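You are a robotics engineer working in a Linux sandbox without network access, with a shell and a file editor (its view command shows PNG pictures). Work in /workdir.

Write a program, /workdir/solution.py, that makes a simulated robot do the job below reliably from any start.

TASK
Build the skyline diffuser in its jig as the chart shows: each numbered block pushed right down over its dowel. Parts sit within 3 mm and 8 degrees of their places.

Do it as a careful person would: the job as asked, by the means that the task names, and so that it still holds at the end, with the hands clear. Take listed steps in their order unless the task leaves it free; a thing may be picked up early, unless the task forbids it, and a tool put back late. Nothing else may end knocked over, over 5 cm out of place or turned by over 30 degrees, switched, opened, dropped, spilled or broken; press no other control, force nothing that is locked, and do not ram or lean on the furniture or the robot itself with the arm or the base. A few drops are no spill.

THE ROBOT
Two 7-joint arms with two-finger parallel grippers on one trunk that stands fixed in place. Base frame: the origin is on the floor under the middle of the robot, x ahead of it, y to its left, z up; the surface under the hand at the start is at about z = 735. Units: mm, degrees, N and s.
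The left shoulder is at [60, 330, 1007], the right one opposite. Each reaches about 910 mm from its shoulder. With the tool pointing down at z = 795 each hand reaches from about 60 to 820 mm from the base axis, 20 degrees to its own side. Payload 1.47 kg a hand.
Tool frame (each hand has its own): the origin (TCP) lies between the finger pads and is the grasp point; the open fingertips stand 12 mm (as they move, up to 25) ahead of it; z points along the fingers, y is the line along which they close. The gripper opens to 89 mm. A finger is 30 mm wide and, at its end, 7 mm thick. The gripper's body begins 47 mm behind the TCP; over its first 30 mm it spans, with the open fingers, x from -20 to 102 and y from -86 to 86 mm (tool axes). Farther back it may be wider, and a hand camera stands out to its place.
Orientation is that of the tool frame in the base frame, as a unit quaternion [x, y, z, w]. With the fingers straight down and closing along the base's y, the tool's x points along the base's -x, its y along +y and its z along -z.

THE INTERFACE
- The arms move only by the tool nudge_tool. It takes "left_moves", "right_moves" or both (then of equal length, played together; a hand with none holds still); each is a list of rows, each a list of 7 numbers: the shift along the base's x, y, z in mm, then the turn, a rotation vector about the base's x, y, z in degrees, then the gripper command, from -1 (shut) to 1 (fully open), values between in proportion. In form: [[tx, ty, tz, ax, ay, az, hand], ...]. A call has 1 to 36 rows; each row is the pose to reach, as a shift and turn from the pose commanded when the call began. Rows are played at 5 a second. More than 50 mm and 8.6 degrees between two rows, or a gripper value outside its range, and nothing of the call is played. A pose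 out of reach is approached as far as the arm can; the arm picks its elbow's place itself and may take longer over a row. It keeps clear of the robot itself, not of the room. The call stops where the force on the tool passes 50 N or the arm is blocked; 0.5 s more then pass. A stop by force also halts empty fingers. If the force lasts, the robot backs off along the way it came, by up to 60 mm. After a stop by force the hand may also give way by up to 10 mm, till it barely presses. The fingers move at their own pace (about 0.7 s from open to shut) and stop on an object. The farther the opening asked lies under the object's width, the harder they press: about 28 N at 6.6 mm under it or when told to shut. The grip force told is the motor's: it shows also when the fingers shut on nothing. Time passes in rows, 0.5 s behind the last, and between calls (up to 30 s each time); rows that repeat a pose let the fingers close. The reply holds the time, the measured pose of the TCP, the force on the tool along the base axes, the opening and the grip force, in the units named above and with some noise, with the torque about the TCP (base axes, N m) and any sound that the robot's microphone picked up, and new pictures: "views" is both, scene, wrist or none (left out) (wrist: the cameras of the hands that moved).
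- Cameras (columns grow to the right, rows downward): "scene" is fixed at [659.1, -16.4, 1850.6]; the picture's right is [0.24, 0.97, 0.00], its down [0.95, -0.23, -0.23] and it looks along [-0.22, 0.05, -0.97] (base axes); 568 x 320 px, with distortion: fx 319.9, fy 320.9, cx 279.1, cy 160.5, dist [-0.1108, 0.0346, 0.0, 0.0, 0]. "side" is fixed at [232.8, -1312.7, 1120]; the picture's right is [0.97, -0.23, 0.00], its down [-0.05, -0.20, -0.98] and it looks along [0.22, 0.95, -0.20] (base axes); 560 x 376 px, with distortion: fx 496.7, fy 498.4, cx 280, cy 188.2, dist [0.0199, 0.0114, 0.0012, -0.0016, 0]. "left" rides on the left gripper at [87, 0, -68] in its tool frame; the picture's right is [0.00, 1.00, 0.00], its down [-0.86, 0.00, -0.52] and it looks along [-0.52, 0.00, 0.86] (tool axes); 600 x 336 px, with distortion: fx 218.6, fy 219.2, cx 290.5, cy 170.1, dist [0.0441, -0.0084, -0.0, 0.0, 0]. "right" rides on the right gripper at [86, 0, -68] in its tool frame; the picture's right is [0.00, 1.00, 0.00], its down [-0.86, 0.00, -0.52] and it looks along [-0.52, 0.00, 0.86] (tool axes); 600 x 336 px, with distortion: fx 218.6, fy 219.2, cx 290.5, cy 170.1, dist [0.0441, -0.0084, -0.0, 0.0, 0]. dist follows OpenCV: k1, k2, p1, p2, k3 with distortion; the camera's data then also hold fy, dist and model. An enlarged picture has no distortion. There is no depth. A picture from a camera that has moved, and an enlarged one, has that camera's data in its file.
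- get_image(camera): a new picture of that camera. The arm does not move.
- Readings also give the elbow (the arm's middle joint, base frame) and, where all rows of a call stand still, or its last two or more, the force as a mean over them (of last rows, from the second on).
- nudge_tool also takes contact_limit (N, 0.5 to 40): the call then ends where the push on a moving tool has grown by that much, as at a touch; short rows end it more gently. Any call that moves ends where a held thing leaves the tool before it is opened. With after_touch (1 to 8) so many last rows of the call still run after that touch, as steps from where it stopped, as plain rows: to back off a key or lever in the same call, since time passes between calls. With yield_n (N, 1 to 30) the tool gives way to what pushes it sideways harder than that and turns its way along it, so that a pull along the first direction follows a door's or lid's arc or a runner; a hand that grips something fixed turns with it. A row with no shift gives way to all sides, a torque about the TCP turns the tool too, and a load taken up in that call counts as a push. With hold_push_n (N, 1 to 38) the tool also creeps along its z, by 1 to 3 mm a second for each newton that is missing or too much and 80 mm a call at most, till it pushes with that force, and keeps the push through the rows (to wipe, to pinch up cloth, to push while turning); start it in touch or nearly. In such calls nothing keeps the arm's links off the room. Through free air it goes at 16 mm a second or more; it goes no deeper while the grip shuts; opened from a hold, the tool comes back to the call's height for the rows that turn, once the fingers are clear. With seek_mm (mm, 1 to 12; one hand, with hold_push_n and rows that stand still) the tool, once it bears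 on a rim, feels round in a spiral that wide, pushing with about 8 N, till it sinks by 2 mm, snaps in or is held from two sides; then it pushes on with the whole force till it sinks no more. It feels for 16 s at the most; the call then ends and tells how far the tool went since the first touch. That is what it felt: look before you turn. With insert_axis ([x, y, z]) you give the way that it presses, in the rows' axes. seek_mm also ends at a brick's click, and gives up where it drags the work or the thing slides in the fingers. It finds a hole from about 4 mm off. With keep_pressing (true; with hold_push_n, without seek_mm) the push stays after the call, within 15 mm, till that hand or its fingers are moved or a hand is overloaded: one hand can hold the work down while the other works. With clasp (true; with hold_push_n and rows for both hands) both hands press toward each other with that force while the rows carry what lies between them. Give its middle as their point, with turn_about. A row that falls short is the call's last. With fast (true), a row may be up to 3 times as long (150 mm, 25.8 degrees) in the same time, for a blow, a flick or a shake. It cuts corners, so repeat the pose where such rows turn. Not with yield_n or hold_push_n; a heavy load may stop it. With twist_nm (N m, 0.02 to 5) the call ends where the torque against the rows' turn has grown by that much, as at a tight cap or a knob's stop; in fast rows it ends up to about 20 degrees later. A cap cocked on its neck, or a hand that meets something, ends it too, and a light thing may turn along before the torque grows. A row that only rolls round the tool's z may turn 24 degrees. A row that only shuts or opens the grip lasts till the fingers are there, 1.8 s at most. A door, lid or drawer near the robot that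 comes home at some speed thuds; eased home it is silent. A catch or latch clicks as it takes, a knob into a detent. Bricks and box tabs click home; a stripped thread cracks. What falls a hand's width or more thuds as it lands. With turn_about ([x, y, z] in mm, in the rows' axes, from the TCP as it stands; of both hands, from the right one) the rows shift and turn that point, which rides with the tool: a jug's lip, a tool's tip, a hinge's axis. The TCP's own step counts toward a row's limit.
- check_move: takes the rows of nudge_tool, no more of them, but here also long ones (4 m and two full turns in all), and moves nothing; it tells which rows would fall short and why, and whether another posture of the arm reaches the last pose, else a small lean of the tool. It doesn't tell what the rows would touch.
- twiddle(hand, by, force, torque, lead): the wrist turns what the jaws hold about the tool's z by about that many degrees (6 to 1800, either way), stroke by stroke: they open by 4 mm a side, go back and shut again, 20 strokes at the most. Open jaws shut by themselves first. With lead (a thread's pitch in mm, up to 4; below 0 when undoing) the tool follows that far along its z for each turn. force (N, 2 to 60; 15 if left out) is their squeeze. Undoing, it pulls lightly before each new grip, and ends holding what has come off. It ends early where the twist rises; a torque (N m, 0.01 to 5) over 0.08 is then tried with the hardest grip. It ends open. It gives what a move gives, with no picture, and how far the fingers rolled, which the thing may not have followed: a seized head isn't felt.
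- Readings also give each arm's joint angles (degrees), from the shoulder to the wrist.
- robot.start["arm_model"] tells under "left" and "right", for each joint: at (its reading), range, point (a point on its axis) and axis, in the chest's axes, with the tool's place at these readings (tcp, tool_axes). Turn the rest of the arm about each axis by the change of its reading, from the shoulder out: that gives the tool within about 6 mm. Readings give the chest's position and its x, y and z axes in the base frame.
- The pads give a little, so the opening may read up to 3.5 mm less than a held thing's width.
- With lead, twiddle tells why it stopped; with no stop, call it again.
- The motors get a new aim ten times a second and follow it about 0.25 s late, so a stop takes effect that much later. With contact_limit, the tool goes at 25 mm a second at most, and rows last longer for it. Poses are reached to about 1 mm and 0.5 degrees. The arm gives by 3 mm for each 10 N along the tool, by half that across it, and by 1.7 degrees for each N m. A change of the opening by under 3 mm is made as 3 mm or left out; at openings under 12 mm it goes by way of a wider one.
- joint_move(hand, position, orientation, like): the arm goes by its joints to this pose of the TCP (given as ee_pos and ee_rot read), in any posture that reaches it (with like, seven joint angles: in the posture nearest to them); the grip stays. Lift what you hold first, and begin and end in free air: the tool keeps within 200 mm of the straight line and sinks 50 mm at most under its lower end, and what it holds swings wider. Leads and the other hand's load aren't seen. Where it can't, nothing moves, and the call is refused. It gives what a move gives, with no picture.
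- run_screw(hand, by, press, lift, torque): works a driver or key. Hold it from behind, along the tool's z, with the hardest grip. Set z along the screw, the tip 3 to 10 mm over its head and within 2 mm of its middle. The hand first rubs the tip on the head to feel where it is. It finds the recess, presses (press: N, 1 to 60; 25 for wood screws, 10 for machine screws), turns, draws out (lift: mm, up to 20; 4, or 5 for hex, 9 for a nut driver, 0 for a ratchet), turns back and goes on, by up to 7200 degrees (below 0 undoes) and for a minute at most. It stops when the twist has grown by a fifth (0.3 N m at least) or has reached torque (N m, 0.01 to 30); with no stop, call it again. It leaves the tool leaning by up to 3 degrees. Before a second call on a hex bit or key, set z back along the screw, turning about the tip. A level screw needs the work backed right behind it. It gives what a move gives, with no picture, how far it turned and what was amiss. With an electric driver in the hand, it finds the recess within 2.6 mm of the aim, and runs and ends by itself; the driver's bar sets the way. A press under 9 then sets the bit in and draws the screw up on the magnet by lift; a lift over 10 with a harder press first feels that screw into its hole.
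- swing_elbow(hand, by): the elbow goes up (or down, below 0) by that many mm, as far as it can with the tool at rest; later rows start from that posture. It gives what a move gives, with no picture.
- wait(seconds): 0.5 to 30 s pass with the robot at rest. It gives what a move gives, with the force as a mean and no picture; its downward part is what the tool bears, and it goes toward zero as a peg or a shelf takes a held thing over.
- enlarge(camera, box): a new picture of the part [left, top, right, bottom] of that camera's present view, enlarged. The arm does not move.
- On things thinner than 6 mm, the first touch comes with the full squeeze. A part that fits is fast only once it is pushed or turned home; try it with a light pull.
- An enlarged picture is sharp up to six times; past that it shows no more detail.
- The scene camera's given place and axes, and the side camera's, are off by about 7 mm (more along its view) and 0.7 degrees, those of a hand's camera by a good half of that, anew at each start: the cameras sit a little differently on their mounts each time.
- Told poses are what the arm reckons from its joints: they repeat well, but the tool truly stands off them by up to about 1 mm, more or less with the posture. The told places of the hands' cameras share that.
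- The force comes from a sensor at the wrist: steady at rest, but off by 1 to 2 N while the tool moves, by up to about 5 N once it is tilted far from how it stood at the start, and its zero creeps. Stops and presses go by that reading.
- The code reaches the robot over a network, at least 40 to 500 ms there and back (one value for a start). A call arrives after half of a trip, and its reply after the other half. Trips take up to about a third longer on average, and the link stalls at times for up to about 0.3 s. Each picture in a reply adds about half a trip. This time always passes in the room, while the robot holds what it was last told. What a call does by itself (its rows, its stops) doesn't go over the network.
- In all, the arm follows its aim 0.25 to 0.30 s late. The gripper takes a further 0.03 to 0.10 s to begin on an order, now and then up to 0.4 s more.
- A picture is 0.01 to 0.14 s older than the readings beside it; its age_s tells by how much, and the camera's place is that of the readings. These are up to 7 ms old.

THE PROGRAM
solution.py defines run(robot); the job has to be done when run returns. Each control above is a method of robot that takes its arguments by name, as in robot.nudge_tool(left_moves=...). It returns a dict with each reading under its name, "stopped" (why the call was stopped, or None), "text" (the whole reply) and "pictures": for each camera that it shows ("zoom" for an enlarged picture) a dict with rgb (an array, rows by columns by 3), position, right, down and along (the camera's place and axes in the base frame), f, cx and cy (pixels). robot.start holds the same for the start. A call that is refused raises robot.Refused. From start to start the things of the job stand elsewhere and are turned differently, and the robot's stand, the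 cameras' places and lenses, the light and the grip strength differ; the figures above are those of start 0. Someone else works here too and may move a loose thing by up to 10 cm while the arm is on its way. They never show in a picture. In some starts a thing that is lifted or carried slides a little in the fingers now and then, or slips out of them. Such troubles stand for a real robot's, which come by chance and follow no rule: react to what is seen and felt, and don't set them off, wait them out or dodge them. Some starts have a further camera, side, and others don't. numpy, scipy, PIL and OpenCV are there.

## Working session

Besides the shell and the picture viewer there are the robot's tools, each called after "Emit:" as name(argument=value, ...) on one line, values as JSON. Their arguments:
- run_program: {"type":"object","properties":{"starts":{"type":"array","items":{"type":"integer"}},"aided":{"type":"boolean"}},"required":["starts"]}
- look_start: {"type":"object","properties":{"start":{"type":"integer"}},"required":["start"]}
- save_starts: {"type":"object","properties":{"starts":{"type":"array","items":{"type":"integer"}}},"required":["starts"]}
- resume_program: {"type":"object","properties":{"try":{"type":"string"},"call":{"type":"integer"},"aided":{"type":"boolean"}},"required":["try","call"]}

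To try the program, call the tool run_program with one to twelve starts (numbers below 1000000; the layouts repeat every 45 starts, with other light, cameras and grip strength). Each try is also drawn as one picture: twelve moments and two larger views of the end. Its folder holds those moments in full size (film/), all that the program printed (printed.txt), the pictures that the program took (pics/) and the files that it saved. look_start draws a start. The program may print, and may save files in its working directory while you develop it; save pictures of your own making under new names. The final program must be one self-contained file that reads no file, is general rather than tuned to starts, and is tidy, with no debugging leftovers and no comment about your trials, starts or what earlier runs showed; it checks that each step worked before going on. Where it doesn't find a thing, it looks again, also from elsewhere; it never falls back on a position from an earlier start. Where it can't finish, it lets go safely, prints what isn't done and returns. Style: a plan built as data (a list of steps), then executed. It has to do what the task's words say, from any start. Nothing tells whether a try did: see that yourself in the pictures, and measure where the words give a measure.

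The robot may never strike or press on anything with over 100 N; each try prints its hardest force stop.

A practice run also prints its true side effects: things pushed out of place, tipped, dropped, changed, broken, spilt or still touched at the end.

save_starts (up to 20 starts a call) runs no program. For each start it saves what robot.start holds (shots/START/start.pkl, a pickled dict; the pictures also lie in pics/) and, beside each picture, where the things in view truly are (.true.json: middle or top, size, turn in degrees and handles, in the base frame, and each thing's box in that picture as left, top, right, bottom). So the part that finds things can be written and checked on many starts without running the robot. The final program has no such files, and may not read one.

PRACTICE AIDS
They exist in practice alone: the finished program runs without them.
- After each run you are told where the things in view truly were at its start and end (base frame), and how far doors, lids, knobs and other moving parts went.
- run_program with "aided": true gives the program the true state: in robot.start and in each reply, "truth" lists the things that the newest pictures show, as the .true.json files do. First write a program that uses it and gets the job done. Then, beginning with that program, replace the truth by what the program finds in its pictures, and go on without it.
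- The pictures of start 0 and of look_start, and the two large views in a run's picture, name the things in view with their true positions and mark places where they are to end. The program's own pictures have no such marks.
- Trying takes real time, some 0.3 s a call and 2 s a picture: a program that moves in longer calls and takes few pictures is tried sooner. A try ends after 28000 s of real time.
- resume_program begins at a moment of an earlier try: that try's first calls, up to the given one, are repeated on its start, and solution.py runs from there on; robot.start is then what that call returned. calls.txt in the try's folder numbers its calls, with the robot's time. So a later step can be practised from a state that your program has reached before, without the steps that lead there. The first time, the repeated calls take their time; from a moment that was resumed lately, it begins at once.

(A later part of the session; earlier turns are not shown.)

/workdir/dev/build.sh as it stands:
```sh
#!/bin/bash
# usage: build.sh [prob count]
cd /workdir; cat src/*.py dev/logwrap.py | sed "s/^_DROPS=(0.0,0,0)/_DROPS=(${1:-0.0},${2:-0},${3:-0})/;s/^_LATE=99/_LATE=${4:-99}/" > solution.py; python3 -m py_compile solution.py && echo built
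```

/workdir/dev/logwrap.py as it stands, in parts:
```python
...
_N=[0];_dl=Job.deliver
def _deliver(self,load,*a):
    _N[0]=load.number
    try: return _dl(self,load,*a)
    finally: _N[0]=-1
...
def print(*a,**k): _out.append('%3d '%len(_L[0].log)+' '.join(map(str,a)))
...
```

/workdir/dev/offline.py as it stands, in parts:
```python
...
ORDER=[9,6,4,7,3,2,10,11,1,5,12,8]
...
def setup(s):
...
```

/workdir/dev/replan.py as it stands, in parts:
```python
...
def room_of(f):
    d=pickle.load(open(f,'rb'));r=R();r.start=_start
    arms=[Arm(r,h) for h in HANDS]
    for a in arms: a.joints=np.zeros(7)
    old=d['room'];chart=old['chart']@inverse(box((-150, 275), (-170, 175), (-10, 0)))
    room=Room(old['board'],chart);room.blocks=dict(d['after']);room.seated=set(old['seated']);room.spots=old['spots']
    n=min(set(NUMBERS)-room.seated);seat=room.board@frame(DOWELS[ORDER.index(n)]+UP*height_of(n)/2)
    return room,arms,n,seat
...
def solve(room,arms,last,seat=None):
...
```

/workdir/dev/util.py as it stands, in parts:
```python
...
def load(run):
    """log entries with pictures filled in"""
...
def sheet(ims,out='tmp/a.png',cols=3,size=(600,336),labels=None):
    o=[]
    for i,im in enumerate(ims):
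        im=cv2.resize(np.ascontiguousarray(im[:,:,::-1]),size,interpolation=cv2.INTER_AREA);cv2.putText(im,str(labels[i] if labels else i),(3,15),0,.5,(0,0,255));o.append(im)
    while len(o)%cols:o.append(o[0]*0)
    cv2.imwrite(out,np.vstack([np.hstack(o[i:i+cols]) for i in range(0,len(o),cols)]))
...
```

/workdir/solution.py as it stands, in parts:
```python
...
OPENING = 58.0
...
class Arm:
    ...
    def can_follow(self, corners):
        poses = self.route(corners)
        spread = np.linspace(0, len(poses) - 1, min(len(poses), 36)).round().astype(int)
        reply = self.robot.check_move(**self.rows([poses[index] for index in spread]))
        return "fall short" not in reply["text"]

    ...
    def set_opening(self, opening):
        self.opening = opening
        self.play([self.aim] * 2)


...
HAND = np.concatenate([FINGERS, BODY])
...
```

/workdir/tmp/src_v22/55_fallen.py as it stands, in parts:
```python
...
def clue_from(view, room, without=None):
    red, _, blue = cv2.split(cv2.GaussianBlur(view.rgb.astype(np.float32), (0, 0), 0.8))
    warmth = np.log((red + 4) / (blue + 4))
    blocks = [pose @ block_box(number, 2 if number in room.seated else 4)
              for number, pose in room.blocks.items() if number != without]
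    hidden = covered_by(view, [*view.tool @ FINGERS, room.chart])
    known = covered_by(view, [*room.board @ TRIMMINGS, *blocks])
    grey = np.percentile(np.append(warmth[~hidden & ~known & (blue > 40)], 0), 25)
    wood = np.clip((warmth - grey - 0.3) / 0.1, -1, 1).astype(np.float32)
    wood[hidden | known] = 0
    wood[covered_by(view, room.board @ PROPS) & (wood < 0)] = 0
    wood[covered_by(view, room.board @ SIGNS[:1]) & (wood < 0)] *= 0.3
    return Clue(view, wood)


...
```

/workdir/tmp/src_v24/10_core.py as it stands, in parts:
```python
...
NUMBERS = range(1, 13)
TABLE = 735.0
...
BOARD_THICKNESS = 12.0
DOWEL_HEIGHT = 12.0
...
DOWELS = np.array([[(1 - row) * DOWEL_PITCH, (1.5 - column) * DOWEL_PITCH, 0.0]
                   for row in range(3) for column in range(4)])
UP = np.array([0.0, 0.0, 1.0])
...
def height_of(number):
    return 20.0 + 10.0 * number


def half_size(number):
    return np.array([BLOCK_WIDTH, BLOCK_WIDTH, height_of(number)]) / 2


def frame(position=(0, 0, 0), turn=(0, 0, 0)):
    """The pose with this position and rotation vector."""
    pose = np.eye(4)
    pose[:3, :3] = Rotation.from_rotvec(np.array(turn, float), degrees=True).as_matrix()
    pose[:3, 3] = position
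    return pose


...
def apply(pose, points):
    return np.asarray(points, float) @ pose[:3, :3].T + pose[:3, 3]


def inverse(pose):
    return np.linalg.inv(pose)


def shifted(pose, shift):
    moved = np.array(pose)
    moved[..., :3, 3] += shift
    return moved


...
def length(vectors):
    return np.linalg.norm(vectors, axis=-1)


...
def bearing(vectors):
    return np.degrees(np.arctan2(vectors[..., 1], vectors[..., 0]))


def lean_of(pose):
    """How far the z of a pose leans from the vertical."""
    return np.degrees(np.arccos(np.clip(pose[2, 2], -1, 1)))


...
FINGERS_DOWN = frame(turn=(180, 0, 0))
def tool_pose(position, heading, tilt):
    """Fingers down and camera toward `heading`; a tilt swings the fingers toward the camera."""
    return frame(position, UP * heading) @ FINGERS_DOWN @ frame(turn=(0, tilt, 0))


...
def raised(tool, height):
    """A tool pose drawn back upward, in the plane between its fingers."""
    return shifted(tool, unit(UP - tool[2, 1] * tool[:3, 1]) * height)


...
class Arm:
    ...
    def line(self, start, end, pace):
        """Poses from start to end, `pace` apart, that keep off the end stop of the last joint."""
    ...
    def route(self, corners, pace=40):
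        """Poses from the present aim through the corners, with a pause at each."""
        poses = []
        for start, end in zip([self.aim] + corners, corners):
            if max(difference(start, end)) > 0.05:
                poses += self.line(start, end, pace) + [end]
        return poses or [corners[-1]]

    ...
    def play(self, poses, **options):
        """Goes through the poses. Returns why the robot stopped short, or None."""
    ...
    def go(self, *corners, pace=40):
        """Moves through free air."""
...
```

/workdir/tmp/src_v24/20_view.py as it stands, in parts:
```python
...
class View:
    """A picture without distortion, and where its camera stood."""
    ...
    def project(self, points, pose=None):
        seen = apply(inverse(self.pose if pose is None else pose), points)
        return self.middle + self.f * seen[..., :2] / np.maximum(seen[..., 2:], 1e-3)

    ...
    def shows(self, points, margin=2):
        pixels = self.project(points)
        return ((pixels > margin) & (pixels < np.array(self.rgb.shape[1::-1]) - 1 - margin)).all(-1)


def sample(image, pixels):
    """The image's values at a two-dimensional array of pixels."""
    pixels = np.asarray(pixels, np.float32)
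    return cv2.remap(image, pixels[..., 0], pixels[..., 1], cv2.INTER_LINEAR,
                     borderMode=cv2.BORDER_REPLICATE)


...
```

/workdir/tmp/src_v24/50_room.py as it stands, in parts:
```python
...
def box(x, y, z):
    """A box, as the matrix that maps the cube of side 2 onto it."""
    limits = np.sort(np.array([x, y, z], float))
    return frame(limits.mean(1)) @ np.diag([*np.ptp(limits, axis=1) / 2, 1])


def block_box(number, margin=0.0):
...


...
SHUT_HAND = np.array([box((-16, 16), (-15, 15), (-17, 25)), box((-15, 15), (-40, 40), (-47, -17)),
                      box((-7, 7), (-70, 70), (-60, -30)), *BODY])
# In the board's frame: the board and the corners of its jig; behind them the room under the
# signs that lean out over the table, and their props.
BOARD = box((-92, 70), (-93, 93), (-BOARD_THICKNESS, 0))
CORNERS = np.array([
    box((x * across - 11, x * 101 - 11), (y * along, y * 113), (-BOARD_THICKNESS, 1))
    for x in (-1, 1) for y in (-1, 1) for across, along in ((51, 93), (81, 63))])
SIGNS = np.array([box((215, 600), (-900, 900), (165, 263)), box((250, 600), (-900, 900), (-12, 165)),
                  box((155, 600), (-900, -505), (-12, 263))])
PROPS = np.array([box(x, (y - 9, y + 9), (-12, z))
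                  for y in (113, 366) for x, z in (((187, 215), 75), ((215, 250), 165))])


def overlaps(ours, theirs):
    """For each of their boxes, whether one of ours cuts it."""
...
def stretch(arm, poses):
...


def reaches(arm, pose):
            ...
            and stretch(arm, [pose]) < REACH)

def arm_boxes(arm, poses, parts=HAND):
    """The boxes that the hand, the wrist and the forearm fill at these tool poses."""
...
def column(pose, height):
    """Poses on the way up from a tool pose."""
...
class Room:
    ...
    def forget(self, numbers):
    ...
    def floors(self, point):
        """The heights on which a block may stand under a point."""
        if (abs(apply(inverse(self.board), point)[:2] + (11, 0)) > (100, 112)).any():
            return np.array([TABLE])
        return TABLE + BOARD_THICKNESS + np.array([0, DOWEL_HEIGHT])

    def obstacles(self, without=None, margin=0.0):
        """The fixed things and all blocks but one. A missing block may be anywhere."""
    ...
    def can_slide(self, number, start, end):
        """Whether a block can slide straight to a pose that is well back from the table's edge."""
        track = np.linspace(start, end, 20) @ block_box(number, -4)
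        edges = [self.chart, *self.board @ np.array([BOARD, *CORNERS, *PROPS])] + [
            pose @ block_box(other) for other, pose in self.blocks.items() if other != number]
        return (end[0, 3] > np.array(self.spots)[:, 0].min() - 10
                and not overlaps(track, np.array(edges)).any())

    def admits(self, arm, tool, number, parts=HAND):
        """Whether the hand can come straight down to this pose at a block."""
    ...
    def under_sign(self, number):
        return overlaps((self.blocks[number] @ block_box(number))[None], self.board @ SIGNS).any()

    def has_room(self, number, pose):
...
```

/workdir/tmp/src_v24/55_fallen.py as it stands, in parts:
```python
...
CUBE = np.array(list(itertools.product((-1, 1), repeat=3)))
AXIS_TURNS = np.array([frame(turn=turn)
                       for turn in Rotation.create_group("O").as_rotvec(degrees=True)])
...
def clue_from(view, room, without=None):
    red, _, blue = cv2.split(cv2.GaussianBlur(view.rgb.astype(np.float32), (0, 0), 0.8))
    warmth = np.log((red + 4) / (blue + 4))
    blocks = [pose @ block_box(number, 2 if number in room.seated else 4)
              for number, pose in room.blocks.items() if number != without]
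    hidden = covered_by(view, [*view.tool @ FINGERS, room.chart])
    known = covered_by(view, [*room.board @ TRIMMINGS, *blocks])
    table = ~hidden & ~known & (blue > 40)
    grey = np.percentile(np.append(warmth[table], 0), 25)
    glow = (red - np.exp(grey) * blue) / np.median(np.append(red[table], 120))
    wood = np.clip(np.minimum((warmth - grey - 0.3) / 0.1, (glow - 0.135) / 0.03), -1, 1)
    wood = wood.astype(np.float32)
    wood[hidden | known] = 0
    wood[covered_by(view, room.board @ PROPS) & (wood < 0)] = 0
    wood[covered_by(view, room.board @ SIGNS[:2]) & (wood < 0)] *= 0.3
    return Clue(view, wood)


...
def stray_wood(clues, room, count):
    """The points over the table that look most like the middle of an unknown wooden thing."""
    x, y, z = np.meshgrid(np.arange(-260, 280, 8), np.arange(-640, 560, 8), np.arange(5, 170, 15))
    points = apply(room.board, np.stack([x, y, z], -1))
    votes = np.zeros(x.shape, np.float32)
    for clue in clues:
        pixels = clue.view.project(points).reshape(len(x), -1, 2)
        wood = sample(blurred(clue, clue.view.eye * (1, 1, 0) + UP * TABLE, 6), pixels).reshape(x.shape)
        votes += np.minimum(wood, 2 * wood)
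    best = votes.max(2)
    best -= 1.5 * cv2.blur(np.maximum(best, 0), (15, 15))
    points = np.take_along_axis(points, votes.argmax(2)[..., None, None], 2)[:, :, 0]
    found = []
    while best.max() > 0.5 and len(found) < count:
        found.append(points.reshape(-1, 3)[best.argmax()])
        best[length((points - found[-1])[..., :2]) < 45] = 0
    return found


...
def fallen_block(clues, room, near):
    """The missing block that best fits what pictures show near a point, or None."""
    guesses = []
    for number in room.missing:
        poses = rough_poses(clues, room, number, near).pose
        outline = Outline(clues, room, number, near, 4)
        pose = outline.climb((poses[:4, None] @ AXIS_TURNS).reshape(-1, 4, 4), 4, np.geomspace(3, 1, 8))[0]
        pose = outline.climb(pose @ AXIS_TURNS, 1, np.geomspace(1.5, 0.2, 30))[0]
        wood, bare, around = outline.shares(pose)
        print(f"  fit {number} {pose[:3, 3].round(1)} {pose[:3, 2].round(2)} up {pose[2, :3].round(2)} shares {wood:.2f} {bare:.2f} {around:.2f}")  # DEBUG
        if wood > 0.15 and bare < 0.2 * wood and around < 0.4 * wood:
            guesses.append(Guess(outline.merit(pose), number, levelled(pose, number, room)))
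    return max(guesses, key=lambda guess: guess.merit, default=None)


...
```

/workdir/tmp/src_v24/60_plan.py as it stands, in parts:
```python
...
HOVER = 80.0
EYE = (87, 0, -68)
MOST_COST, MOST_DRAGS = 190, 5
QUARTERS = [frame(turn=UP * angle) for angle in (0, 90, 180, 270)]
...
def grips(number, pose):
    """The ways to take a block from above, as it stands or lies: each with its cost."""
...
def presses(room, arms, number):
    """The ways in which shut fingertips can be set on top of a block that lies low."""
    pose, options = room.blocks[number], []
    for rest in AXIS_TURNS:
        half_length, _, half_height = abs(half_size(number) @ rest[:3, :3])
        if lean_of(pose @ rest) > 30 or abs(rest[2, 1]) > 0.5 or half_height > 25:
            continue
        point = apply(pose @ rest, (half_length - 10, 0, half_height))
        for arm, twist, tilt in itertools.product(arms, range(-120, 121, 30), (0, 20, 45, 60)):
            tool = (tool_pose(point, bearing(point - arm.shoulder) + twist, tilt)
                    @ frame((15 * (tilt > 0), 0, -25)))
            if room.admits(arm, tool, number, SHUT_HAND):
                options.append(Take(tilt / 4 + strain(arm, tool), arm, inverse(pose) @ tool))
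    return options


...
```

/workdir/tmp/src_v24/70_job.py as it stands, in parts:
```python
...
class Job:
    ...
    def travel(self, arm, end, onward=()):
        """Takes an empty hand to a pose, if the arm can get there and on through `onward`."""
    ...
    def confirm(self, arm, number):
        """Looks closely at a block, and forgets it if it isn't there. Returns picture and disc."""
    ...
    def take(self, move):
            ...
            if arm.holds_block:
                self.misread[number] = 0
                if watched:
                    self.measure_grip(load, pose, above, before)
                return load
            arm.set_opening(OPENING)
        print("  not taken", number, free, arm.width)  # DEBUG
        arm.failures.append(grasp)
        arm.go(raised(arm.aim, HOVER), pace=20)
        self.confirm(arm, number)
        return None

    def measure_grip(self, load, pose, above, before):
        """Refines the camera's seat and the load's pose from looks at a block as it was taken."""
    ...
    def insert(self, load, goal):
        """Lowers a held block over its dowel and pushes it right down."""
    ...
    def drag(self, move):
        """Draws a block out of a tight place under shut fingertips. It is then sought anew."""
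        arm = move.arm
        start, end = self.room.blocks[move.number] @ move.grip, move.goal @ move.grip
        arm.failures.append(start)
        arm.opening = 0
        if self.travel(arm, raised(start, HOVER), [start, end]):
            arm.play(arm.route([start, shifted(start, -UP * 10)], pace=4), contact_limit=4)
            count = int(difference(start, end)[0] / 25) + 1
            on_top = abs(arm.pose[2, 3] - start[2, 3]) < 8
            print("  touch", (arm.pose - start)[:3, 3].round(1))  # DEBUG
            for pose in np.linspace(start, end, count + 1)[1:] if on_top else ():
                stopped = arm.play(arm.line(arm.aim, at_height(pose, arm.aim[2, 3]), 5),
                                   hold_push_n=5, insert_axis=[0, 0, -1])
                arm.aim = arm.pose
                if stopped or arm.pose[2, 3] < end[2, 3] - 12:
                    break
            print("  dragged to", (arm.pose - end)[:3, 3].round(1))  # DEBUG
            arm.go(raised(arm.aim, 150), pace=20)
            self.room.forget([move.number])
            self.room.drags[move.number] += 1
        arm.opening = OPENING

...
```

```bash
cd /workdir; cat > tmp/t20.py <<'EOF'
import sys;sys.path.insert(0,'dev')
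from replan import *
room,arms,n,seat=room_of('runs/023_start120/fallen547.pkl')
print(room.board[:3,3],n)
for c in (2,0):
    room.clearance=c
    o=presses(room,arms,n);print(c,len(o),[(round(x.cost),x.arm.side,(room.blocks[n]@x.grip)[:3,3].round(),round(lean_of(room.blocks[n]@x.grip@FINGERS_DOWN))) for x in o][:10])
start=room.blocks[n]
edges = [room.chart, *room.board @ np.array([BOARD, *CORNERS, *PROPS])]
print(overlaps((start@block_box(n,-4))[None],np.array(edges)))
d=pickle.load(open('runs/023_start120/fallen547.pkl','rb'))
ims=[cv2.imdecode(v['rgb'],1) for v in d['views'][d['n']:]]
sheet(ims+[cv2.imdecode(v['rgb'],1) for v in d['views'][:d['n']]][5:8],cols=3)
EOF
OMP_NUM_THREADS=1 python3 tmp/t20.py
```

```text
[516.9 -19.2 747.1] 11
2 0 []
0 0 []
[False False False False False False False False False False False False  True False]
```

View /workdir/tmp/a.png

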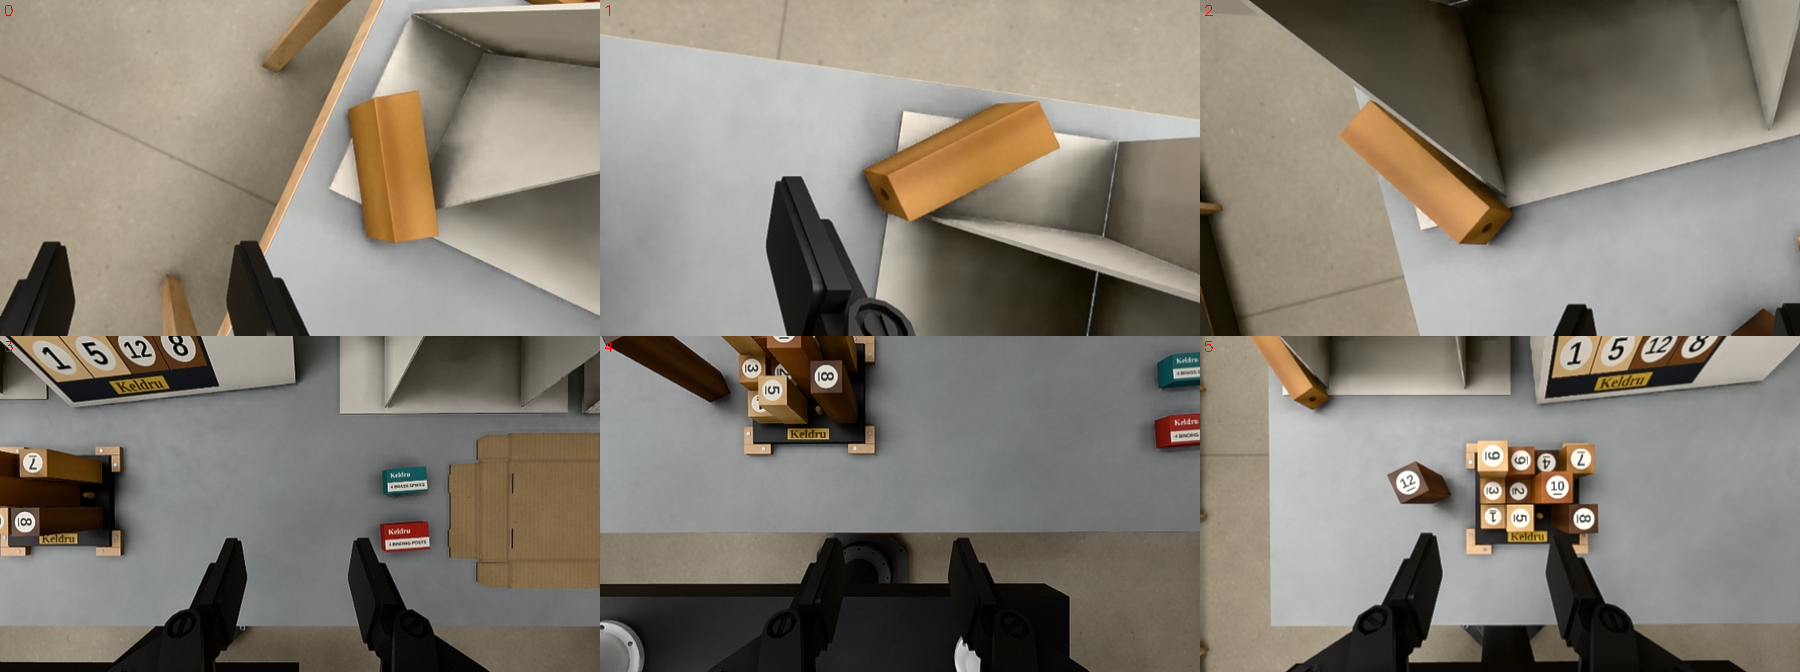

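```bash
cd /workdir; cat > tmp/t20.py <<'EOF'
import sys;sys.path.insert(0,'dev')
from replan import *
room,arms,n,seat=room_of('runs/023_start120/fallen547.pkl')
room.clearance=0
pose=room.blocks[n];arm=arms[0]
names=['table','jig','dowels','chart','signtop','signback','rstand','p1a','p1b','p2a','p2b']+[str(k) for k in room.blocks if k!=n]
print(room.under_sign(n))
for rest in AXIS_TURNS:
    half_length, _, half_height = abs(half_size(n) @ rest[:3, :3])
    if lean_of(pose @ rest) > 30 or abs(rest[2, 1]) > 0.5 or half_height > 25: continue
    point = apply(pose @ rest, (half_length - 10, 0, half_height))
    print(apply(inverse(room.board),point))
    if point[0]>735: continue
    for twist, tilt in itertools.product(range(-120, 121, 30), (0, 20, 45, 60)):
        tool = (tool_pose(point, bearing(point - arm.shoulder) + twist, tilt) @ frame((15 * (tilt > 0), 0, -25)))
        o=overlaps(arm_boxes(arm, column(tool, 150), SHUT_HAND), room.obstacles(n))
        print(twist,tilt,reaches(arm,tool),round(stretch(arm,[tool])),[names[i] for i in np.nonzero(o)[0]])
for cost,grip in grips(n,pose):
    tool=pose@grip
    o=overlaps(arm_boxes(arm, column(tool, 150)), room.obstacles(n))
    if reaches(arm,tool) and o.sum()<3: print(round(cost),apply(inverse(room.board),tool[:3,3]).round(),round(lean_of(tool@FINGERS_DOWN)),[names[i] for i in np.nonzero(o)[0]])
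EOF
OMP_NUM_THREADS=1 python3 tmp/t20.py
```

```text
True
[176.3 380.8  27.9]
-120 0 True 556 ['signtop', 'p2a', 'p2b']
-120 20 True 601 ['signtop', 'signback', 'p2a', 'p2b']
-120 45 False 674 ['signtop', 'signback', 'p2a', 'p2b']
-120 60 False 715 ['signtop', 'signback', 'p2a']
-90 0 True 556 ['signtop', 'p2a', 'p2b']
-90 20 True 561 ['signtop', 'p2a', 'p2b']
-90 45 True 584 ['signtop', 'p2a']
-90 60 True 605 ['signtop', 'p2a']
-60 0 True 556 ['signtop', 'signback', 'p2a', 'p2b']
-60 20 True 521 ['signtop', 'p2a']
-60 45 True 492 ['signtop', 'p2a']
-60 60 True 490 ['signtop', 'p2a']
-30 0 True 556 ['signtop', 'signback', 'p2a', 'p2b']
-30 20 True 491 ['signtop', 'signback', 'p2a', 'p2b']
-30 45 True 425 ['p2a']
-30 60 True 410 ['p2a']
0 0 True 556 ['signtop', 'signback', 'p2a', 'p2b']
0 20 True 481 ['signtop', 'signback', 'p2a', 'p2b']
0 45 True 404 ['p2a']
0 60 True 394 ['p2a']
30 0 True 556 ['signtop', 'signback', 'p2a', 'p2b']
30 20 True 491 ['signtop', 'signback', 'p2a']
30 45 True 425 ['p2a']
30 60 True 410 ['p2a']
60 0 True 556 ['signtop', 'p2a', 'p2b']
60 20 True 521 ['signtop', 'p2a', 'p2b']
60 45 True 492 ['signtop', 'p2a']
60 60 True 490 ['signtop', 'p2a', '12']
90 0 True 556 ['signtop', 'p2a', 'p2b']
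90 20 True 561 ['signtop', 'p2a', 'p2b']
90 45 True 584 ['signtop', 'p2a', 'p2b']
90 60 True 605 ['signtop', 'p1b', 'p2a', 'p2b']
120 0 True 556 ['signtop', 'p2a', 'p2b']
120 20 True 601 ['signtop', 'signback', 'p2a', 'p2b']
120 45 False 674 ['signtop', 'signback', 'p2a', 'p2b']
120 60 False 715 ['signtop', 'signback', 'p1b', 'p2a', 'p2b']
[266.6 443.6  27.9]
```

```bash
cd /workdir; cat > tmp/t21.py <<'EOF'
import sys;sys.path.insert(0,'dev')
from replan import *
d=pickle.load(open('runs/023_start120/fallen547.pkl','rb'))
board=d['room']['board']
def unpack(v):
    o=View.__new__(View);o.__dict__.update(v);o.rgb=cv2.imdecode(v['rgb'],1);return o
V=[unpack(v) for v in d['views']]
ims=[]
for v in V[d['n']:]+V[:d['n']]:
    for y in (366,113):
        e=apply(inverse(board),v.eye)
        if abs(e[1]-y)<90: continue
        x,z=np.meshgrid(np.arange(150,400,.7),np.arange(280,-20,-.7))
        P=apply(board,np.dstack([x,np.full(x.shape,y),z]))
        sh=v.shows(P)
        if sh.mean()<.3: continue
        im=sample(v.rgb,v.project(P));im[~sh]=0
        for gx in range(150,400,25): cv2.line(im,(int((gx-150)/.7),0),(int((gx-150)/.7),500),(255,0,0) if gx%50==0 else (0,160,0))
        for gz in range(0,280,50): cv2.line(im,(0,int((280-gz)/.7)),(500,int((280-gz)/.7)),(255,0,0))
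        ims.append(im)
print(len(ims))
sheet(ims[:10],cols=5,size=ims[0].shape[1::-1])
EOF
OMP_NUM_THREADS=1 python3 tmp/t21.py
```

```text
4
```

View /workdir/tmp/a.png

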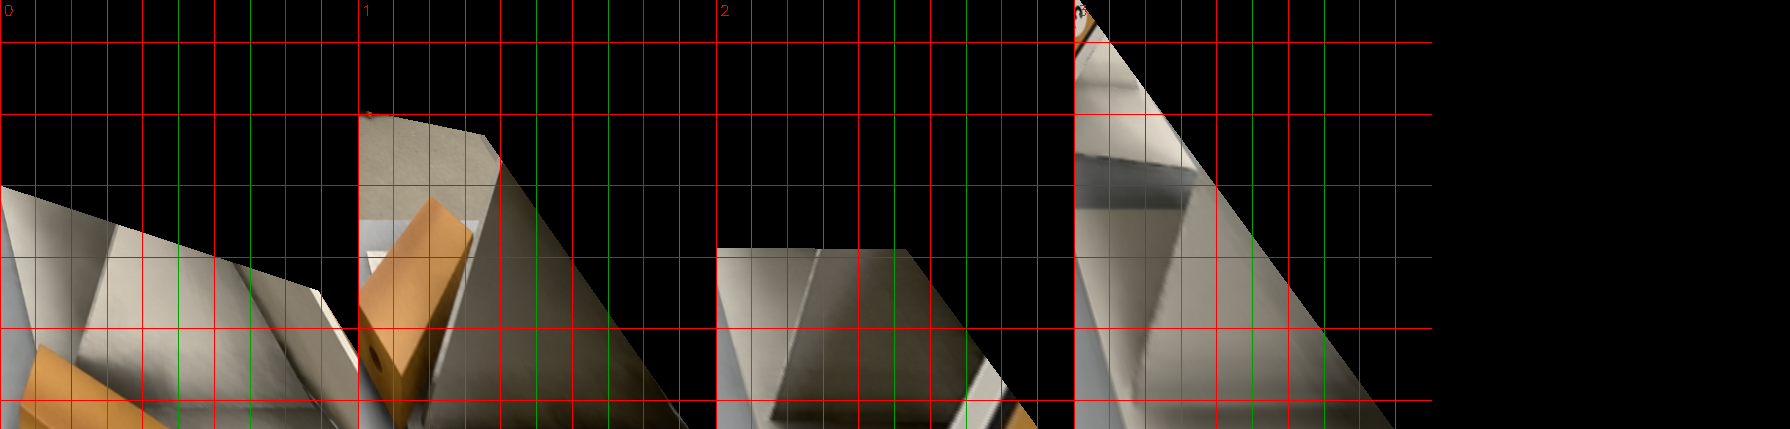

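```bash
cd /workdir; cat dev/falls.py | head -60; cat > tmp/t22.py <<'EOF'
import sys;sys.path.insert(0,'dev')
from replan import *
seen=set()
for f in sorted(glob.glob('runs/*/fallen*.pkl')):
    try: d=pickle.load(open(f,'rb'))
    except Exception as e: continue
    b=d['room']['board']
    for k in NUMBERS:
        if k not in d['room']['blocks'] and k in d['truth']:
            t=d['truth'][k];o=apply(inverse(b),t['centre']);key=(f.split('/')[1],k,tuple((o/10).round()))
            if key in seen: continue
            seen.add(key)
            if o[0]>135 or o[1]>440 or o[1]<-480 or o[0]<-200:
                p=d['after'].get(k);c=apply(inverse(b)@p@block_box(k),CUBE) if p is not None else np.zeros((1,3))
                print(f[5:],k,o.round(),t.get('tilt'),'near x %.0f'%c[:,0].min())
print(len(seen))
EOF
OMP_NUM_THREADS=1 python3 tmp/t22.py
```

```text
"""dataset of saved falls"""
import sys;sys.path.insert(0,'dev')
from offline import *
def views_of(d):
    out=[]
    for v in d['views']:
        w=View.__new__(View);w.__dict__=dict(v);w.rgb=cv2.imdecode(v['rgb'],1);out.append(w)
    return out
def fall(f):
    d=pickle.load(open(f,'rb'));old=d['room'];chart=old['chart']@inverse(box((-150, 275), (-170, 175), (-10, 0)))
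    room=Room(old['board'],chart);room.blocks=dict(old['blocks']);room.seated=set(old['seated']);room.spots=old['spots']
    V=views_of(d);return room,V[:d['n']],V[d['n']:],d['truth'],d['after']
def near_views(V,c):
    return [v for v in V if length(v.project(c)-np.array(v.rgb.shape[1::-1])/2)<.25*min(v.rgb.shape[:2])]
def draw(v,n,pose,col=(0,255,0),im=None):
    im=v.rgb.copy() if im is None else im;p=v.project(apply(pose@block_box(n),CUBE))
    for i,j in itertools.combinations(range(8),2):
        if (CUBE[i]!=CUBE[j]).sum()==1: cv2.line(im,tuple((p[i]*8).round().astype(int)),tuple((p[j]*8).round().astype(int)),col,1,cv2.LINE_AA,3)
    return im
if __name__=='__main__':
    out=[];seen=[]
    for f in sorted(glob.glob('runs/*/fallen*.pkl')):
        room,far,close,T,after=fall(f)
        for n in room.missing:
            if n not in T: continue
            c=np.array(T[n]['centre']);key=(f.split('/')[1],n,c)
            if c[2]<700 or any(k[:2]==key[:2] and length(k[2]-c)<4 for k in seen) or len(near_views(close,c))<2: continue
            seen.append(key);out.append((f,n))
    json.dump(out,open('tmp/falls.json','w'));print(len(out))
019_start25/fallen246.pkl 6 [  65. -518.    8.] 90 near x 23
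019_start30/fallen500.pkl 10 [156.  80.  10.] 88 near x 96
020_start24/fallen668.pkl 10 [243. 134.  11.] 90 near x 0
020_start34/fallen820.pkl 6 [ -34. -492.    8.] 90 near x -59
020_start39/fallen133.pkl 1 [-212.  288.    3.] 180 near x -239
020_start39/fallen204.pkl 1 [-225.  260.    8.] 90 near x -250
020_start41/fallen140.pkl 2 [-216.  -52.    8.] 90 near x -245
020_start43/fallen772.pkl 11 [187. 271.  11.] 90 near x 123
022_start110/fallen430.pkl 10 [151.  80.  10.] 89 near x 101
022_start110/fallen641.pkl 12 [-206.  126.    8.] 90 near x -276
022_start111/fallen174.pkl 3 [-224. -445.    8.] 90 near x -252
023_start113/fallen604.pkl 9 [159. 201.  10.] 88 near x 101
023_start113/fallen718.pkl 9 [  94.  819. -727.] 90 near x 0
023_start116/fallen1031.pkl 11 [-393.   62. -727.] 90 near x -120
023_start120/fallen547.pkl 11 [218. 412.  11.] 90 near x 157
023_start121/fallen394.pkl 4 [-217.  -23.    8.] 90 near x -252
023_start121/fallen586.pkl 6 [145.  70.   8.] 90 near x 125
149
```

```bash
cd /workdir; python3 - <<'EOF'
import re
def sub(f,a,b):
    s=open(f).read();assert s.count(a)==1,(f,a,s.count(a));open(f,'w').write(s.replace(a,b))
f='src/50_room.py'
sub(f,'''SIGNS = np.array([box((215, 600), (-900, 900), (165, 263)), box((250, 600), (-900, 900), (-12, 165)),
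                  box((155, 600), (-900, -505), (-12, 263))])
PROPS = np.array([box(x, (y - 9, y + 9), (-12, z))
                  for y in (113, 366) for x, z in (((187, 215), 75), ((215, 250), 165))])
''','''SIGNS = np.array([frame((362, 0, -12), (0, -29, 0)) @ box((0, 20), (-900, 900), (0, 308)),
                  box((155, 600), (-900, -505), (-12, 263))])
PROPS = np.array([frame((186, y, -12), (0, 17, 0)) @ box((0, 130), (-7, 7), (0, 230))
                  for y in (113, 366)])
''')
sub(f,'''# In the board's frame: the board and the corners of its jig; behind them the room under the
# signs that lean out over the table, and their props.''','''# In the board's frame: the board and the corners of its jig; behind them the signs that lean
# out over the table, and their props.''')
sub(f,'''        return TABLE + BOARD_THICKNESS + np.array([0, DOWEL_HEIGHT])
''','''        tops = [height_of(number) for number in self.seated
                if 8 < length((point - self.blocks[number][:3, 3]) * (1, 1, 0)) < 45]
        return TABLE + BOARD_THICKNESS + np.array([0, DOWEL_HEIGHT, *tops])
''')
sub(f,'''        track = np.linspace(start, end, 20) @ block_box(number, -4)
        edges = [self.chart, *self.board @ np.array([BOARD, *CORNERS, *PROPS])] + [
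            pose @ block_box(other) for other, pose in self.blocks.items() if other != number]
        return (end[0, 3] > np.array(self.spots)[:, 0].min() - 10
                and not overlaps(track, np.array(edges)).any())
''','''        edges = np.array([self.chart, *self.board @ np.array([BOARD, *CORNERS, *PROPS])] + [
            pose @ block_box(other) for other, pose in self.blocks.items() if other != number])
        touches = overlaps(start @ block_box(number, -4)[None], edges).any()
        track = np.linspace(start, end, 20) @ block_box(number, -9 if touches else -4)
        return end[0, 3] > np.array(self.spots)[:, 0].min() - 10 and not overlaps(track, edges).any()
''')
sub(f,'''        return overlaps((self.blocks[number] @ block_box(number))[None], self.board @ SIGNS).any()
''','''        return overlaps(shifted(self.blocks[number], UP * 160) @ block_box(number)[None],
                        self.board @ SIGNS).any()
''')
f='src/55_fallen.py'
sub(f,"SIGNS[:2]","SIGNS[:1]")
sub(f,"np.arange(-640, 560, 8)","np.arange(-592, 560, 8)")
sub(f,'''        if wood > 0.15 and bare < 0.2 * wood and around < 0.4 * wood:''','''        x, y, _ = apply(inverse(room.board) @ pose @ block_box(number), CUBE).min(0)
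        if wood > 0.15 and bare < 0.2 * wood and around < 0.4 * wood and x < 245 and y > -640:''')
f='src/60_plan.py'
sub(f,'''            if room.admits(arm, tool, number, SHUT_HAND):
''','''            way_in = np.linspace(tool @ DRAWN_BACK, tool, 6)
            if (room.admits(arm, way_in[0], number, SHUT_HAND) and reaches(arm, tool) and not overlaps(
                    arm_boxes(arm, way_in, SHUT_HAND), room.obstacles(number)).any()):
''')
sub(f,'''EYE = (87, 0, -68)
''','''DRAWN_BACK = frame(-UP * HOVER)
EYE = (87, 0, -68)
''')
f='src/70_job.py'
sub(f,'''        if self.travel(arm, raised(start, HOVER), [start, end]):
            arm.play(arm.route([start, shifted(start, -UP * 10)], pace=4), contact_limit=4)
''','''        if self.travel(arm, start @ DRAWN_BACK, [start, end]):
            corners = [shifted(start, UP * z) for z in (7, -10)]
            arm.play(arm.route(corners, pace=4), contact_limit=4)
''')
sub(f,'''            arm.go(raised(arm.aim, 150), pace=20)
''','''            arm.go(arm.aim @ DRAWN_BACK, raised(arm.aim @ DRAWN_BACK, HOVER), pace=20)
''')
sub(f,'''        arm.go(raised(arm.aim, HOVER), pace=20)
        self.confirm(arm, number)
        return None
''','''        arm.go(raised(arm.aim, HOVER), pace=20)
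        if self.confirm(arm, number)[1] is None and lean_of(pose) > 4:
            room.forget([number])
        return None
''')
EOF
sed -n 1,60p runs/023_start115/out.txt | cut -c1-170 | sed -n 8,50p
OMP_NUM_THREADS=1 python3 dev/replan.py runs/023_start120/fallen547.pkl; cat dev/randplan.py
```

```text
 83 move 2 left cost 10 lean 15>15 from [ 433. -185.  755.] [0. 0. 1.] to [567. -98. 767.] [0. 0. 1.]
100   2 is off by [-0.1  0.3  0.2] 0.3
100 move 3 right cost 29 lean 15>15 from [ 500. -527.  760.] [0. 0. 1.] to [566. -56. 772.] [0. 0. 1.]
112 Block 3: TEST DROP at [562.5, -87.9, 903.5]
148 FALLEN [3]
170   fit 3 [ 489.7 -751.9  753.2] [-0.05 -1.   -0.01] up [-0.    1.   -0.01] shares 0.51 0.33 0.22
191   fit 3 [ 541.8 -125.1  780.3] [-0.49 -0.22 -0.84] up [-0.54  0.   -0.84] shares 0.27 0.15 0.04
202   fit 3 [820.7 233.2 754.2] [-0.62  0.79 -0.02] up [-1.    0.06 -0.02] shares 0.37 0.03 0.05
202   truth 3 [558.0, -102.0, 812.0] yaw -5.0 tilt 0 ERR [262.7 335.2 -57. ] lean 90
202 Could not seat block 3: no way was found to bring block 3 to its dowel
236 FALLEN [3]
258   fit 3 [ 490.2 -755.4  753.2] [-0.1   0.99 -0.  ] up [ 0.01  1.   -0.  ] shares 0.51 0.32 0.18
259 unwind right [-25. -50.   0. 142.   6.  74. -26.]
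269   fit 3 [821.6 231.4 758.2] [0.87 0.49 0.07] up [-0.62  0.78  0.07] shares 0.38 0.04 0.05
269   truth 3 [558.0, -102.0, 812.0] yaw -5.0 tilt 0 ERR [263.6 333.4 -53.8] lean 86
269 Could not seat block 3: no way was found to bring block 3 to its dowel
303 FALLEN [3]
325   fit 3 [ 490.2 -752.3  753.1] [-0.11 -0.99 -0.  ] up [ 0.  1. -0.] shares 0.49 0.33 0.22
335   fit 3 [818.9 232.9 754.5] [-0.61  0.79 -0.03] up [-0.06 -1.   -0.03] shares 0.35 0.03 0.04
335   truth 3 [558.0, -102.0, 812.0] yaw -5.0 tilt 0 ERR [260.9 334.9 -57. ] lean 90
335 Could not seat block 3: no way was found to bring block 3 to its dowel
336 Not done: seat block 3, seat block 4, seat block 5, seat block 6, seat block 7, seat block 8, seat block 9, seat block 10, seat block 11, seat block 12, check all blo
336 cpu 28 s, calls 336, test drops 1
023_start120/fallen547.pkl 11 4s [2d] DRAG11l/30>[478. 340.][0.8 0.6 0. ] 11l/13>[478. 340.][0. 0. 1.] 11l/8>[517. -82.][0. 0. 1.]
import sys;sys.path.insert(0,'dev')
from replan import *
import signal
def case(seed):
    rng=np.random.default_rng(seed)
    while True:
        s=int(rng.choice(sorted(map(int,os.listdir('shots')))));x=setup(s)
        if x and all(p[2,3]>0 for p in x[0].blocks.values()): break
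    room,arms,board=x;n=int(rng.integers(1,13))
    seats={k:board@frame(DOWELS[ORDER.index(k)]+UP*height_of(k)/2) for k in NUMBERS}
    for k in range(1,n): room.blocks[k]=seats[k];room.seated.add(k)
    while True:
        t=rng.random();p=room.blocks[n][:3,3]*t+seats[n][:3,3]*(1-t)+rng.normal(0,55,3)
        pitch=rng.choice([90,180,0],p=[.7,.15,.15]);R_=frame(turn=UP*rng.uniform(0,360))@frame(turn=(0,pitch,0))
        p[2]=TABLE+abs(R_[2,:3])@half_size(n);pose=shifted(R_,p)
        if p[0]<board[0,3]-215: continue
        sol=np.array([board@box((-110,88),(-111,111),(-12,0)),board@box((195,600),(-900,900),(-12,263)),room.chart]+[q@block_box(k) for k,q in room.blocks.items() if k!=n])
        if not overlaps((pose@block_box(n,1))[None],sol).any(): break
    room.blocks[n]=pose
    return s,room,arms,n,seats[n],pitch
class TO(Exception): pass
def h(*a): raise TO
if __name__=='__main__':
    signal.signal(signal.SIGALRM,h)
    for seed in (range(int(sys.argv[1]),int(sys.argv[2])) if len(sys.argv)==3 else map(int,sys.argv[1].split(','))):
        s,room,arms,n,seat,pitch=case(seed);signal.alarm(90)
        try: out,t=solve(room,arms,n,seat)
        except TO: out,t=['TIMEOUT FAIL'],90
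        signal.alarm(0)
        print(seed,'s',s,'bx',room.board[0,3],'n',n,'pitch',pitch,'own',apply(inverse(room.board),room.blocks[n][:3,3])[:2].round(),'dir',bearing(room.blocks[n][:3,2 if pitch==90 else 0]).round(),f'{t:.0f}s',*[o.split('>')[0] for o in out],flush=True)
```

```bash
cd /workdir; cat > dev/randsign.py <<'EOF'
import sys;sys.path.insert(0,'dev')
from replan import *
import signal
def case(seed):
    rng=np.random.default_rng(seed)
    while True:
        s=int(rng.choice(sorted(map(int,os.listdir('shots')))));x=setup(s)
        if x and all(p[2,3]>0 for p in x[0].blocks.values()): break
    room,arms,board=x;n=int(rng.integers(8,13))
    seats={k:board@frame(DOWELS[ORDER.index(k)]+UP*height_of(k)/2) for k in NUMBERS}
    for k in range(1,n): room.blocks[k]=seats[k];room.seated.add(k)
    while True:
        pose=board@frame((rng.uniform(170,290),rng.uniform(40,440),11),UP*rng.normal(0,40))@frame(turn=(0,90,0))
        sol=np.array([*board@PROPS,*board@SIGNS,room.chart]+[q@block_box(k) for k,q in room.blocks.items() if k!=n])
        if not overlaps((pose@block_box(n,-3))[None],sol).any(): break
    room.blocks[n]=pose
    return s,room,arms,n,seats[n],90
class TO(Exception): pass
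def h(*a): raise TO
if __name__=='__main__':
    signal.signal(signal.SIGALRM,h)
    for seed in (range(int(sys.argv[1]),int(sys.argv[2])) if len(sys.argv)==3 else map(int,sys.argv[1].split(','))):
        s,room,arms,n,seat,pitch=case(seed);signal.alarm(90)
        try: out,t=solve(room,arms,n,seat)
        except TO: out,t=['TIMEOUT FAIL'],90
        signal.alarm(0)
        print(seed,'bx',room.board[0,3],'n',n,'own',apply(inverse(room.board),room.blocks[n][:3,3])[:2].round(),'near %.0f'%apply(inverse(room.board)@room.blocks[n]@block_box(n),CUBE)[:,0].min(),'dir',bearing(room.blocks[n][:3,2]).round(),f'{t:.0f}s',*[o.split('>')[0] for o in out],flush=True)
EOF
export OMP_NUM_THREADS=1; timeout 550 python3 dev/randsign.py 0 20 > tmp/rs0.txt & timeout 550 python3 dev/randsign.py 20 40 > tmp/rs1.txt; wait; cat tmp/rs0.txt tmp/rs1.txt
```

```text
0 bx 615.0 n 11 own [202.  56.] near 136 dir 4.0 10s FAIL
1 bx 615.0 n 10 own [207. 209.] near 144 dir -21.0 4s [2d] DRAG10l/36 10l/11 10l/2
2 bx 665.0 n 9 own [250. 209.] near 194 dir -4.0 7s [2d] DRAG9l/54 9l/30 9l/14 9l/13
3 bx 565.0 n 8 own [181. 213.] near 154 dir -81.0 11s [2d] DRAG8l/27 8l/7 8r/19 8r/1
4 bx 565.0 n 12 own [231. 430.] near 160 dir 26.0 4s [2d] DRAG12l/32 12l/11 12l/1
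5 bx 515.0 n 12 own [267. 246.] near 194 dir 17.0 5s [2d] DRAG12l/33 12l/12 12l/1
6 bx 615.0 n 10 own [211. 188.] near 150 dir -6.0 19s [2d] 12l/1 [2d] DRAG10l/25 10l/23 10l/15 10r/1
7 bx 565.0 n 11 own [275.  42.] near 220 dir 54.0 4s FAIL
8 bx 565.0 n 9 own [274. 196.] near 219 dir -38.0 16s [2d] 11l/32 [2d] DRAG9l/26 9l/7 9l/19 9l/1
9 bx 615.0 n 12 own [204. 281.] near 133 dir 26.0 4s [2d] DRAG12l/37 12l/12 12r/2
10 bx 565.0 n 12 own [269. 175.] near 196 dir -14.0 5s [2d] DRAG12l/36 12l/16 12r/1
11 bx 565.0 n 8 own [230. 281.] near 176 dir -20.0 56s [2d] DRAG8l/73 [2d] 12l/2 [2d] DRAG8l/47 [2d] DRAG8r/47 11l/1 8l/8 8r/12 8r/1
12 bx 715.0 n 9 own [184. 399.] near 129 dir 40.0 13s 11l/3 9l/32 9l/20 9l/15
13 bx 515.0 n 12 own [179. 419.] near 140 dir 73.0 6s [2d] DRAG12l/24 12l/11 12l/2
14 bx 565.0 n 12 own [247. 259.] near 177 dir 1.0 4s [2d] DRAG12l/33 12l/12 12l/2
15 bx 615.0 n 11 own [268. 178.] near 204 dir -37.0 16s [2d] DRAG11l/69 [2d] DRAG11l/49 11l/8 11l/12 11r/10
16 bx 565.0 n 10 own [245.  49.] near 181 dir 22.0 23s FAIL
17 bx 565.0 n 12 own [189. 263.] near 129 dir -50.0 3s 12l/30 12l/21 12l/1
18 bx 515.0 n 9 own [239. 230.] near 199 dir 113.0 25s [2d] 12l/1 [2d] DRAG9l/33 9l/18 9l/2
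19 bx 615.0 n 9 own [203.  64.] near 145 dir 27.0 5s FAIL
20 bx 515.0 n 9 own [179.  61.] near 122 dir -34.0 2s 9r/18 9r/28 9r/2
21 bx 565.0 n 11 own [246. 432.] near 180 dir -32.0 3s [2d] DRAG11l/35 11l/12 11l/11
22 bx 565.0 n 9 own [194.  75.] near 136 dir -25.0 68s [2d] 10l/4 [2d] 12l/2 [2d] DRAG9l/60 [2d] 10l/1 [2d] DRAG9r/28 9r/17 9l/25 9r/1
23 bx 515.0 n 11 own [220. 180.] near 152 dir -12.0 4s [2d] DRAG11r/29 11l/12 11r/8
24 bx 665.0 n 9 own [219. 270.] near 161 dir -7.0 90s TIMEOUT FAIL
25 bx 665.0 n 8 own [170. 127.] near 149 dir -91.0 11s [2d] 10l/9 [2d] DRAG8l/50 8l/22 8l/5
26 bx 615.0 n 10 own [268. 259.] near 207 dir -3.0 17s [2d] 12l/2 [2d] DRAG10l/23 10l/14 10l/22 10l/2
27 bx 515.0 n 11 own [260. 147.] near 193 dir 7.0 5s [2d] DRAG11l/35 11l/20 11l/8
28 bx 565.0 n 12 own [176. 172.] near 106 dir -0.0 3s 12l/19 12l/11 12l/1
29 bx 715.0 n 10 own [232. 146.] near 171 dir 3.0 4s [2d] DRAG10l/55 10l/14 10l/6
30 bx 565.0 n 9 own [221.  77.] near 164 dir -8.0 12s FAIL
31 bx 565.0 n 12 own [178. 309.] near 111 dir -39.0 3s 12l/19 12l/10 12l/1
32 bx 615.0 n 8 own [239. 191.] near 185 dir 26.0 42s [2d] 10l/3 [2d] 11l/8 [2d] DRAG8l/24 12l/2 8l/24 8r/20 8r/1
33 bx 615.0 n 10 own [238. 403.] near 178 dir 2.0 4s [2d] DRAG10l/40 10l/12 10l/3
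34 bx 715.0 n 8 own [278. 248.] near 224 dir -24.0 4s FAIL
35 bx 565.0 n 9 own [225. 414.] near 167 dir 29.0 6s [2d] DRAG9l/59 9l/15 9l/18 9l/3
36 bx 665.0 n 8 own [218. 398.] near 165 dir -9.0 7s [2d] DRAG8l/36 8l/20 8l/14 8r/2
37 bx 565.0 n 11 own [254. 138.] near 189 dir 1.0 4s [2d] DRAG11l/46 11l/12 11l/10
38 bx 665.0 n 10 own [200. 328.] near 138 dir 6.0 11s [2d] 11l/8 [2d] DRAG10l/24 10l/21 10l/14 10l/6
39 bx 565.0 n 10 own [197. 416.] near 134 dir 16.0 5s [2d] DRAG10l/31 10l/12 10l/2
```

```bash
cd /workdir; python3 - <<'EOF'
s=open('dev/logwrap.py').read()
s=s.replace('''def _deliver(self,load,*a):
    _N[0]=load.number
''','''_SIGN=0
_S=[0]
def _topple(self,load):
    room,arm,n=self.room,load.arm,load.number;rng=_L[0].rng
    for _ in range(60):
        tool=tool_pose(apply(room.board,(rng.uniform(150,215),rng.uniform(150,420),60)),rng.uniform(-30,30),58)
        p=tool@load.held;low=apply(p@block_box(n),CUBE)[:,2].min();tool=shifted(tool,UP*(TABLE+14-low))
        before=shifted(tool,(-110,0,30));track=np.linspace(before,tool,8)
        if not (reaches(arm,tool) and room.admits(arm,before,n)): continue
        if overlaps(arm_boxes(arm,list(track)+column(before,150),np.concatenate([HAND,[load.held@block_box(n,2)]])),room.obstacles(n)).any(): continue
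        way=room.way(arm,arm.aim,before,n,load.held)
        if way and arm.can_follow(way+[tool]):
            _S[0]+=1;print('TEST TOPPLE',n,tool[:3,3].round())
            try:
                arm.go(*way,tool,pace=30);arm.set_opening(OPENING);arm.go(before,pace=20)
            except Stopped as e: print('topple stopped',e)
            return True
def _deliver(self,load,*a):
    if _S[0]<_SIGN and load.number>=9 and a[1]==self.insert and load.arm.side=='left' and _topple(self,load): return False
    _N[0]=load.number
''')
open('dev/logwrap.py','w').write(s)
s=open('dev/build.sh').read()
s=s.replace('/_LATE=${4:-99}/"','/_LATE=${4:-99}/;s/^_SIGN=0/_SIGN=${5:-0}/"')
open('dev/build.sh','w').write(s)
EOF
dev/build.sh 0.25 2 3 5 2; grep -n "^_SIGN\|^_DROPS\|^_LATE" solution.py
```

```text
built
1750:_DROPS=(0.25,2,3)
1751:_LATE=5
1753:_SIGN=2
```

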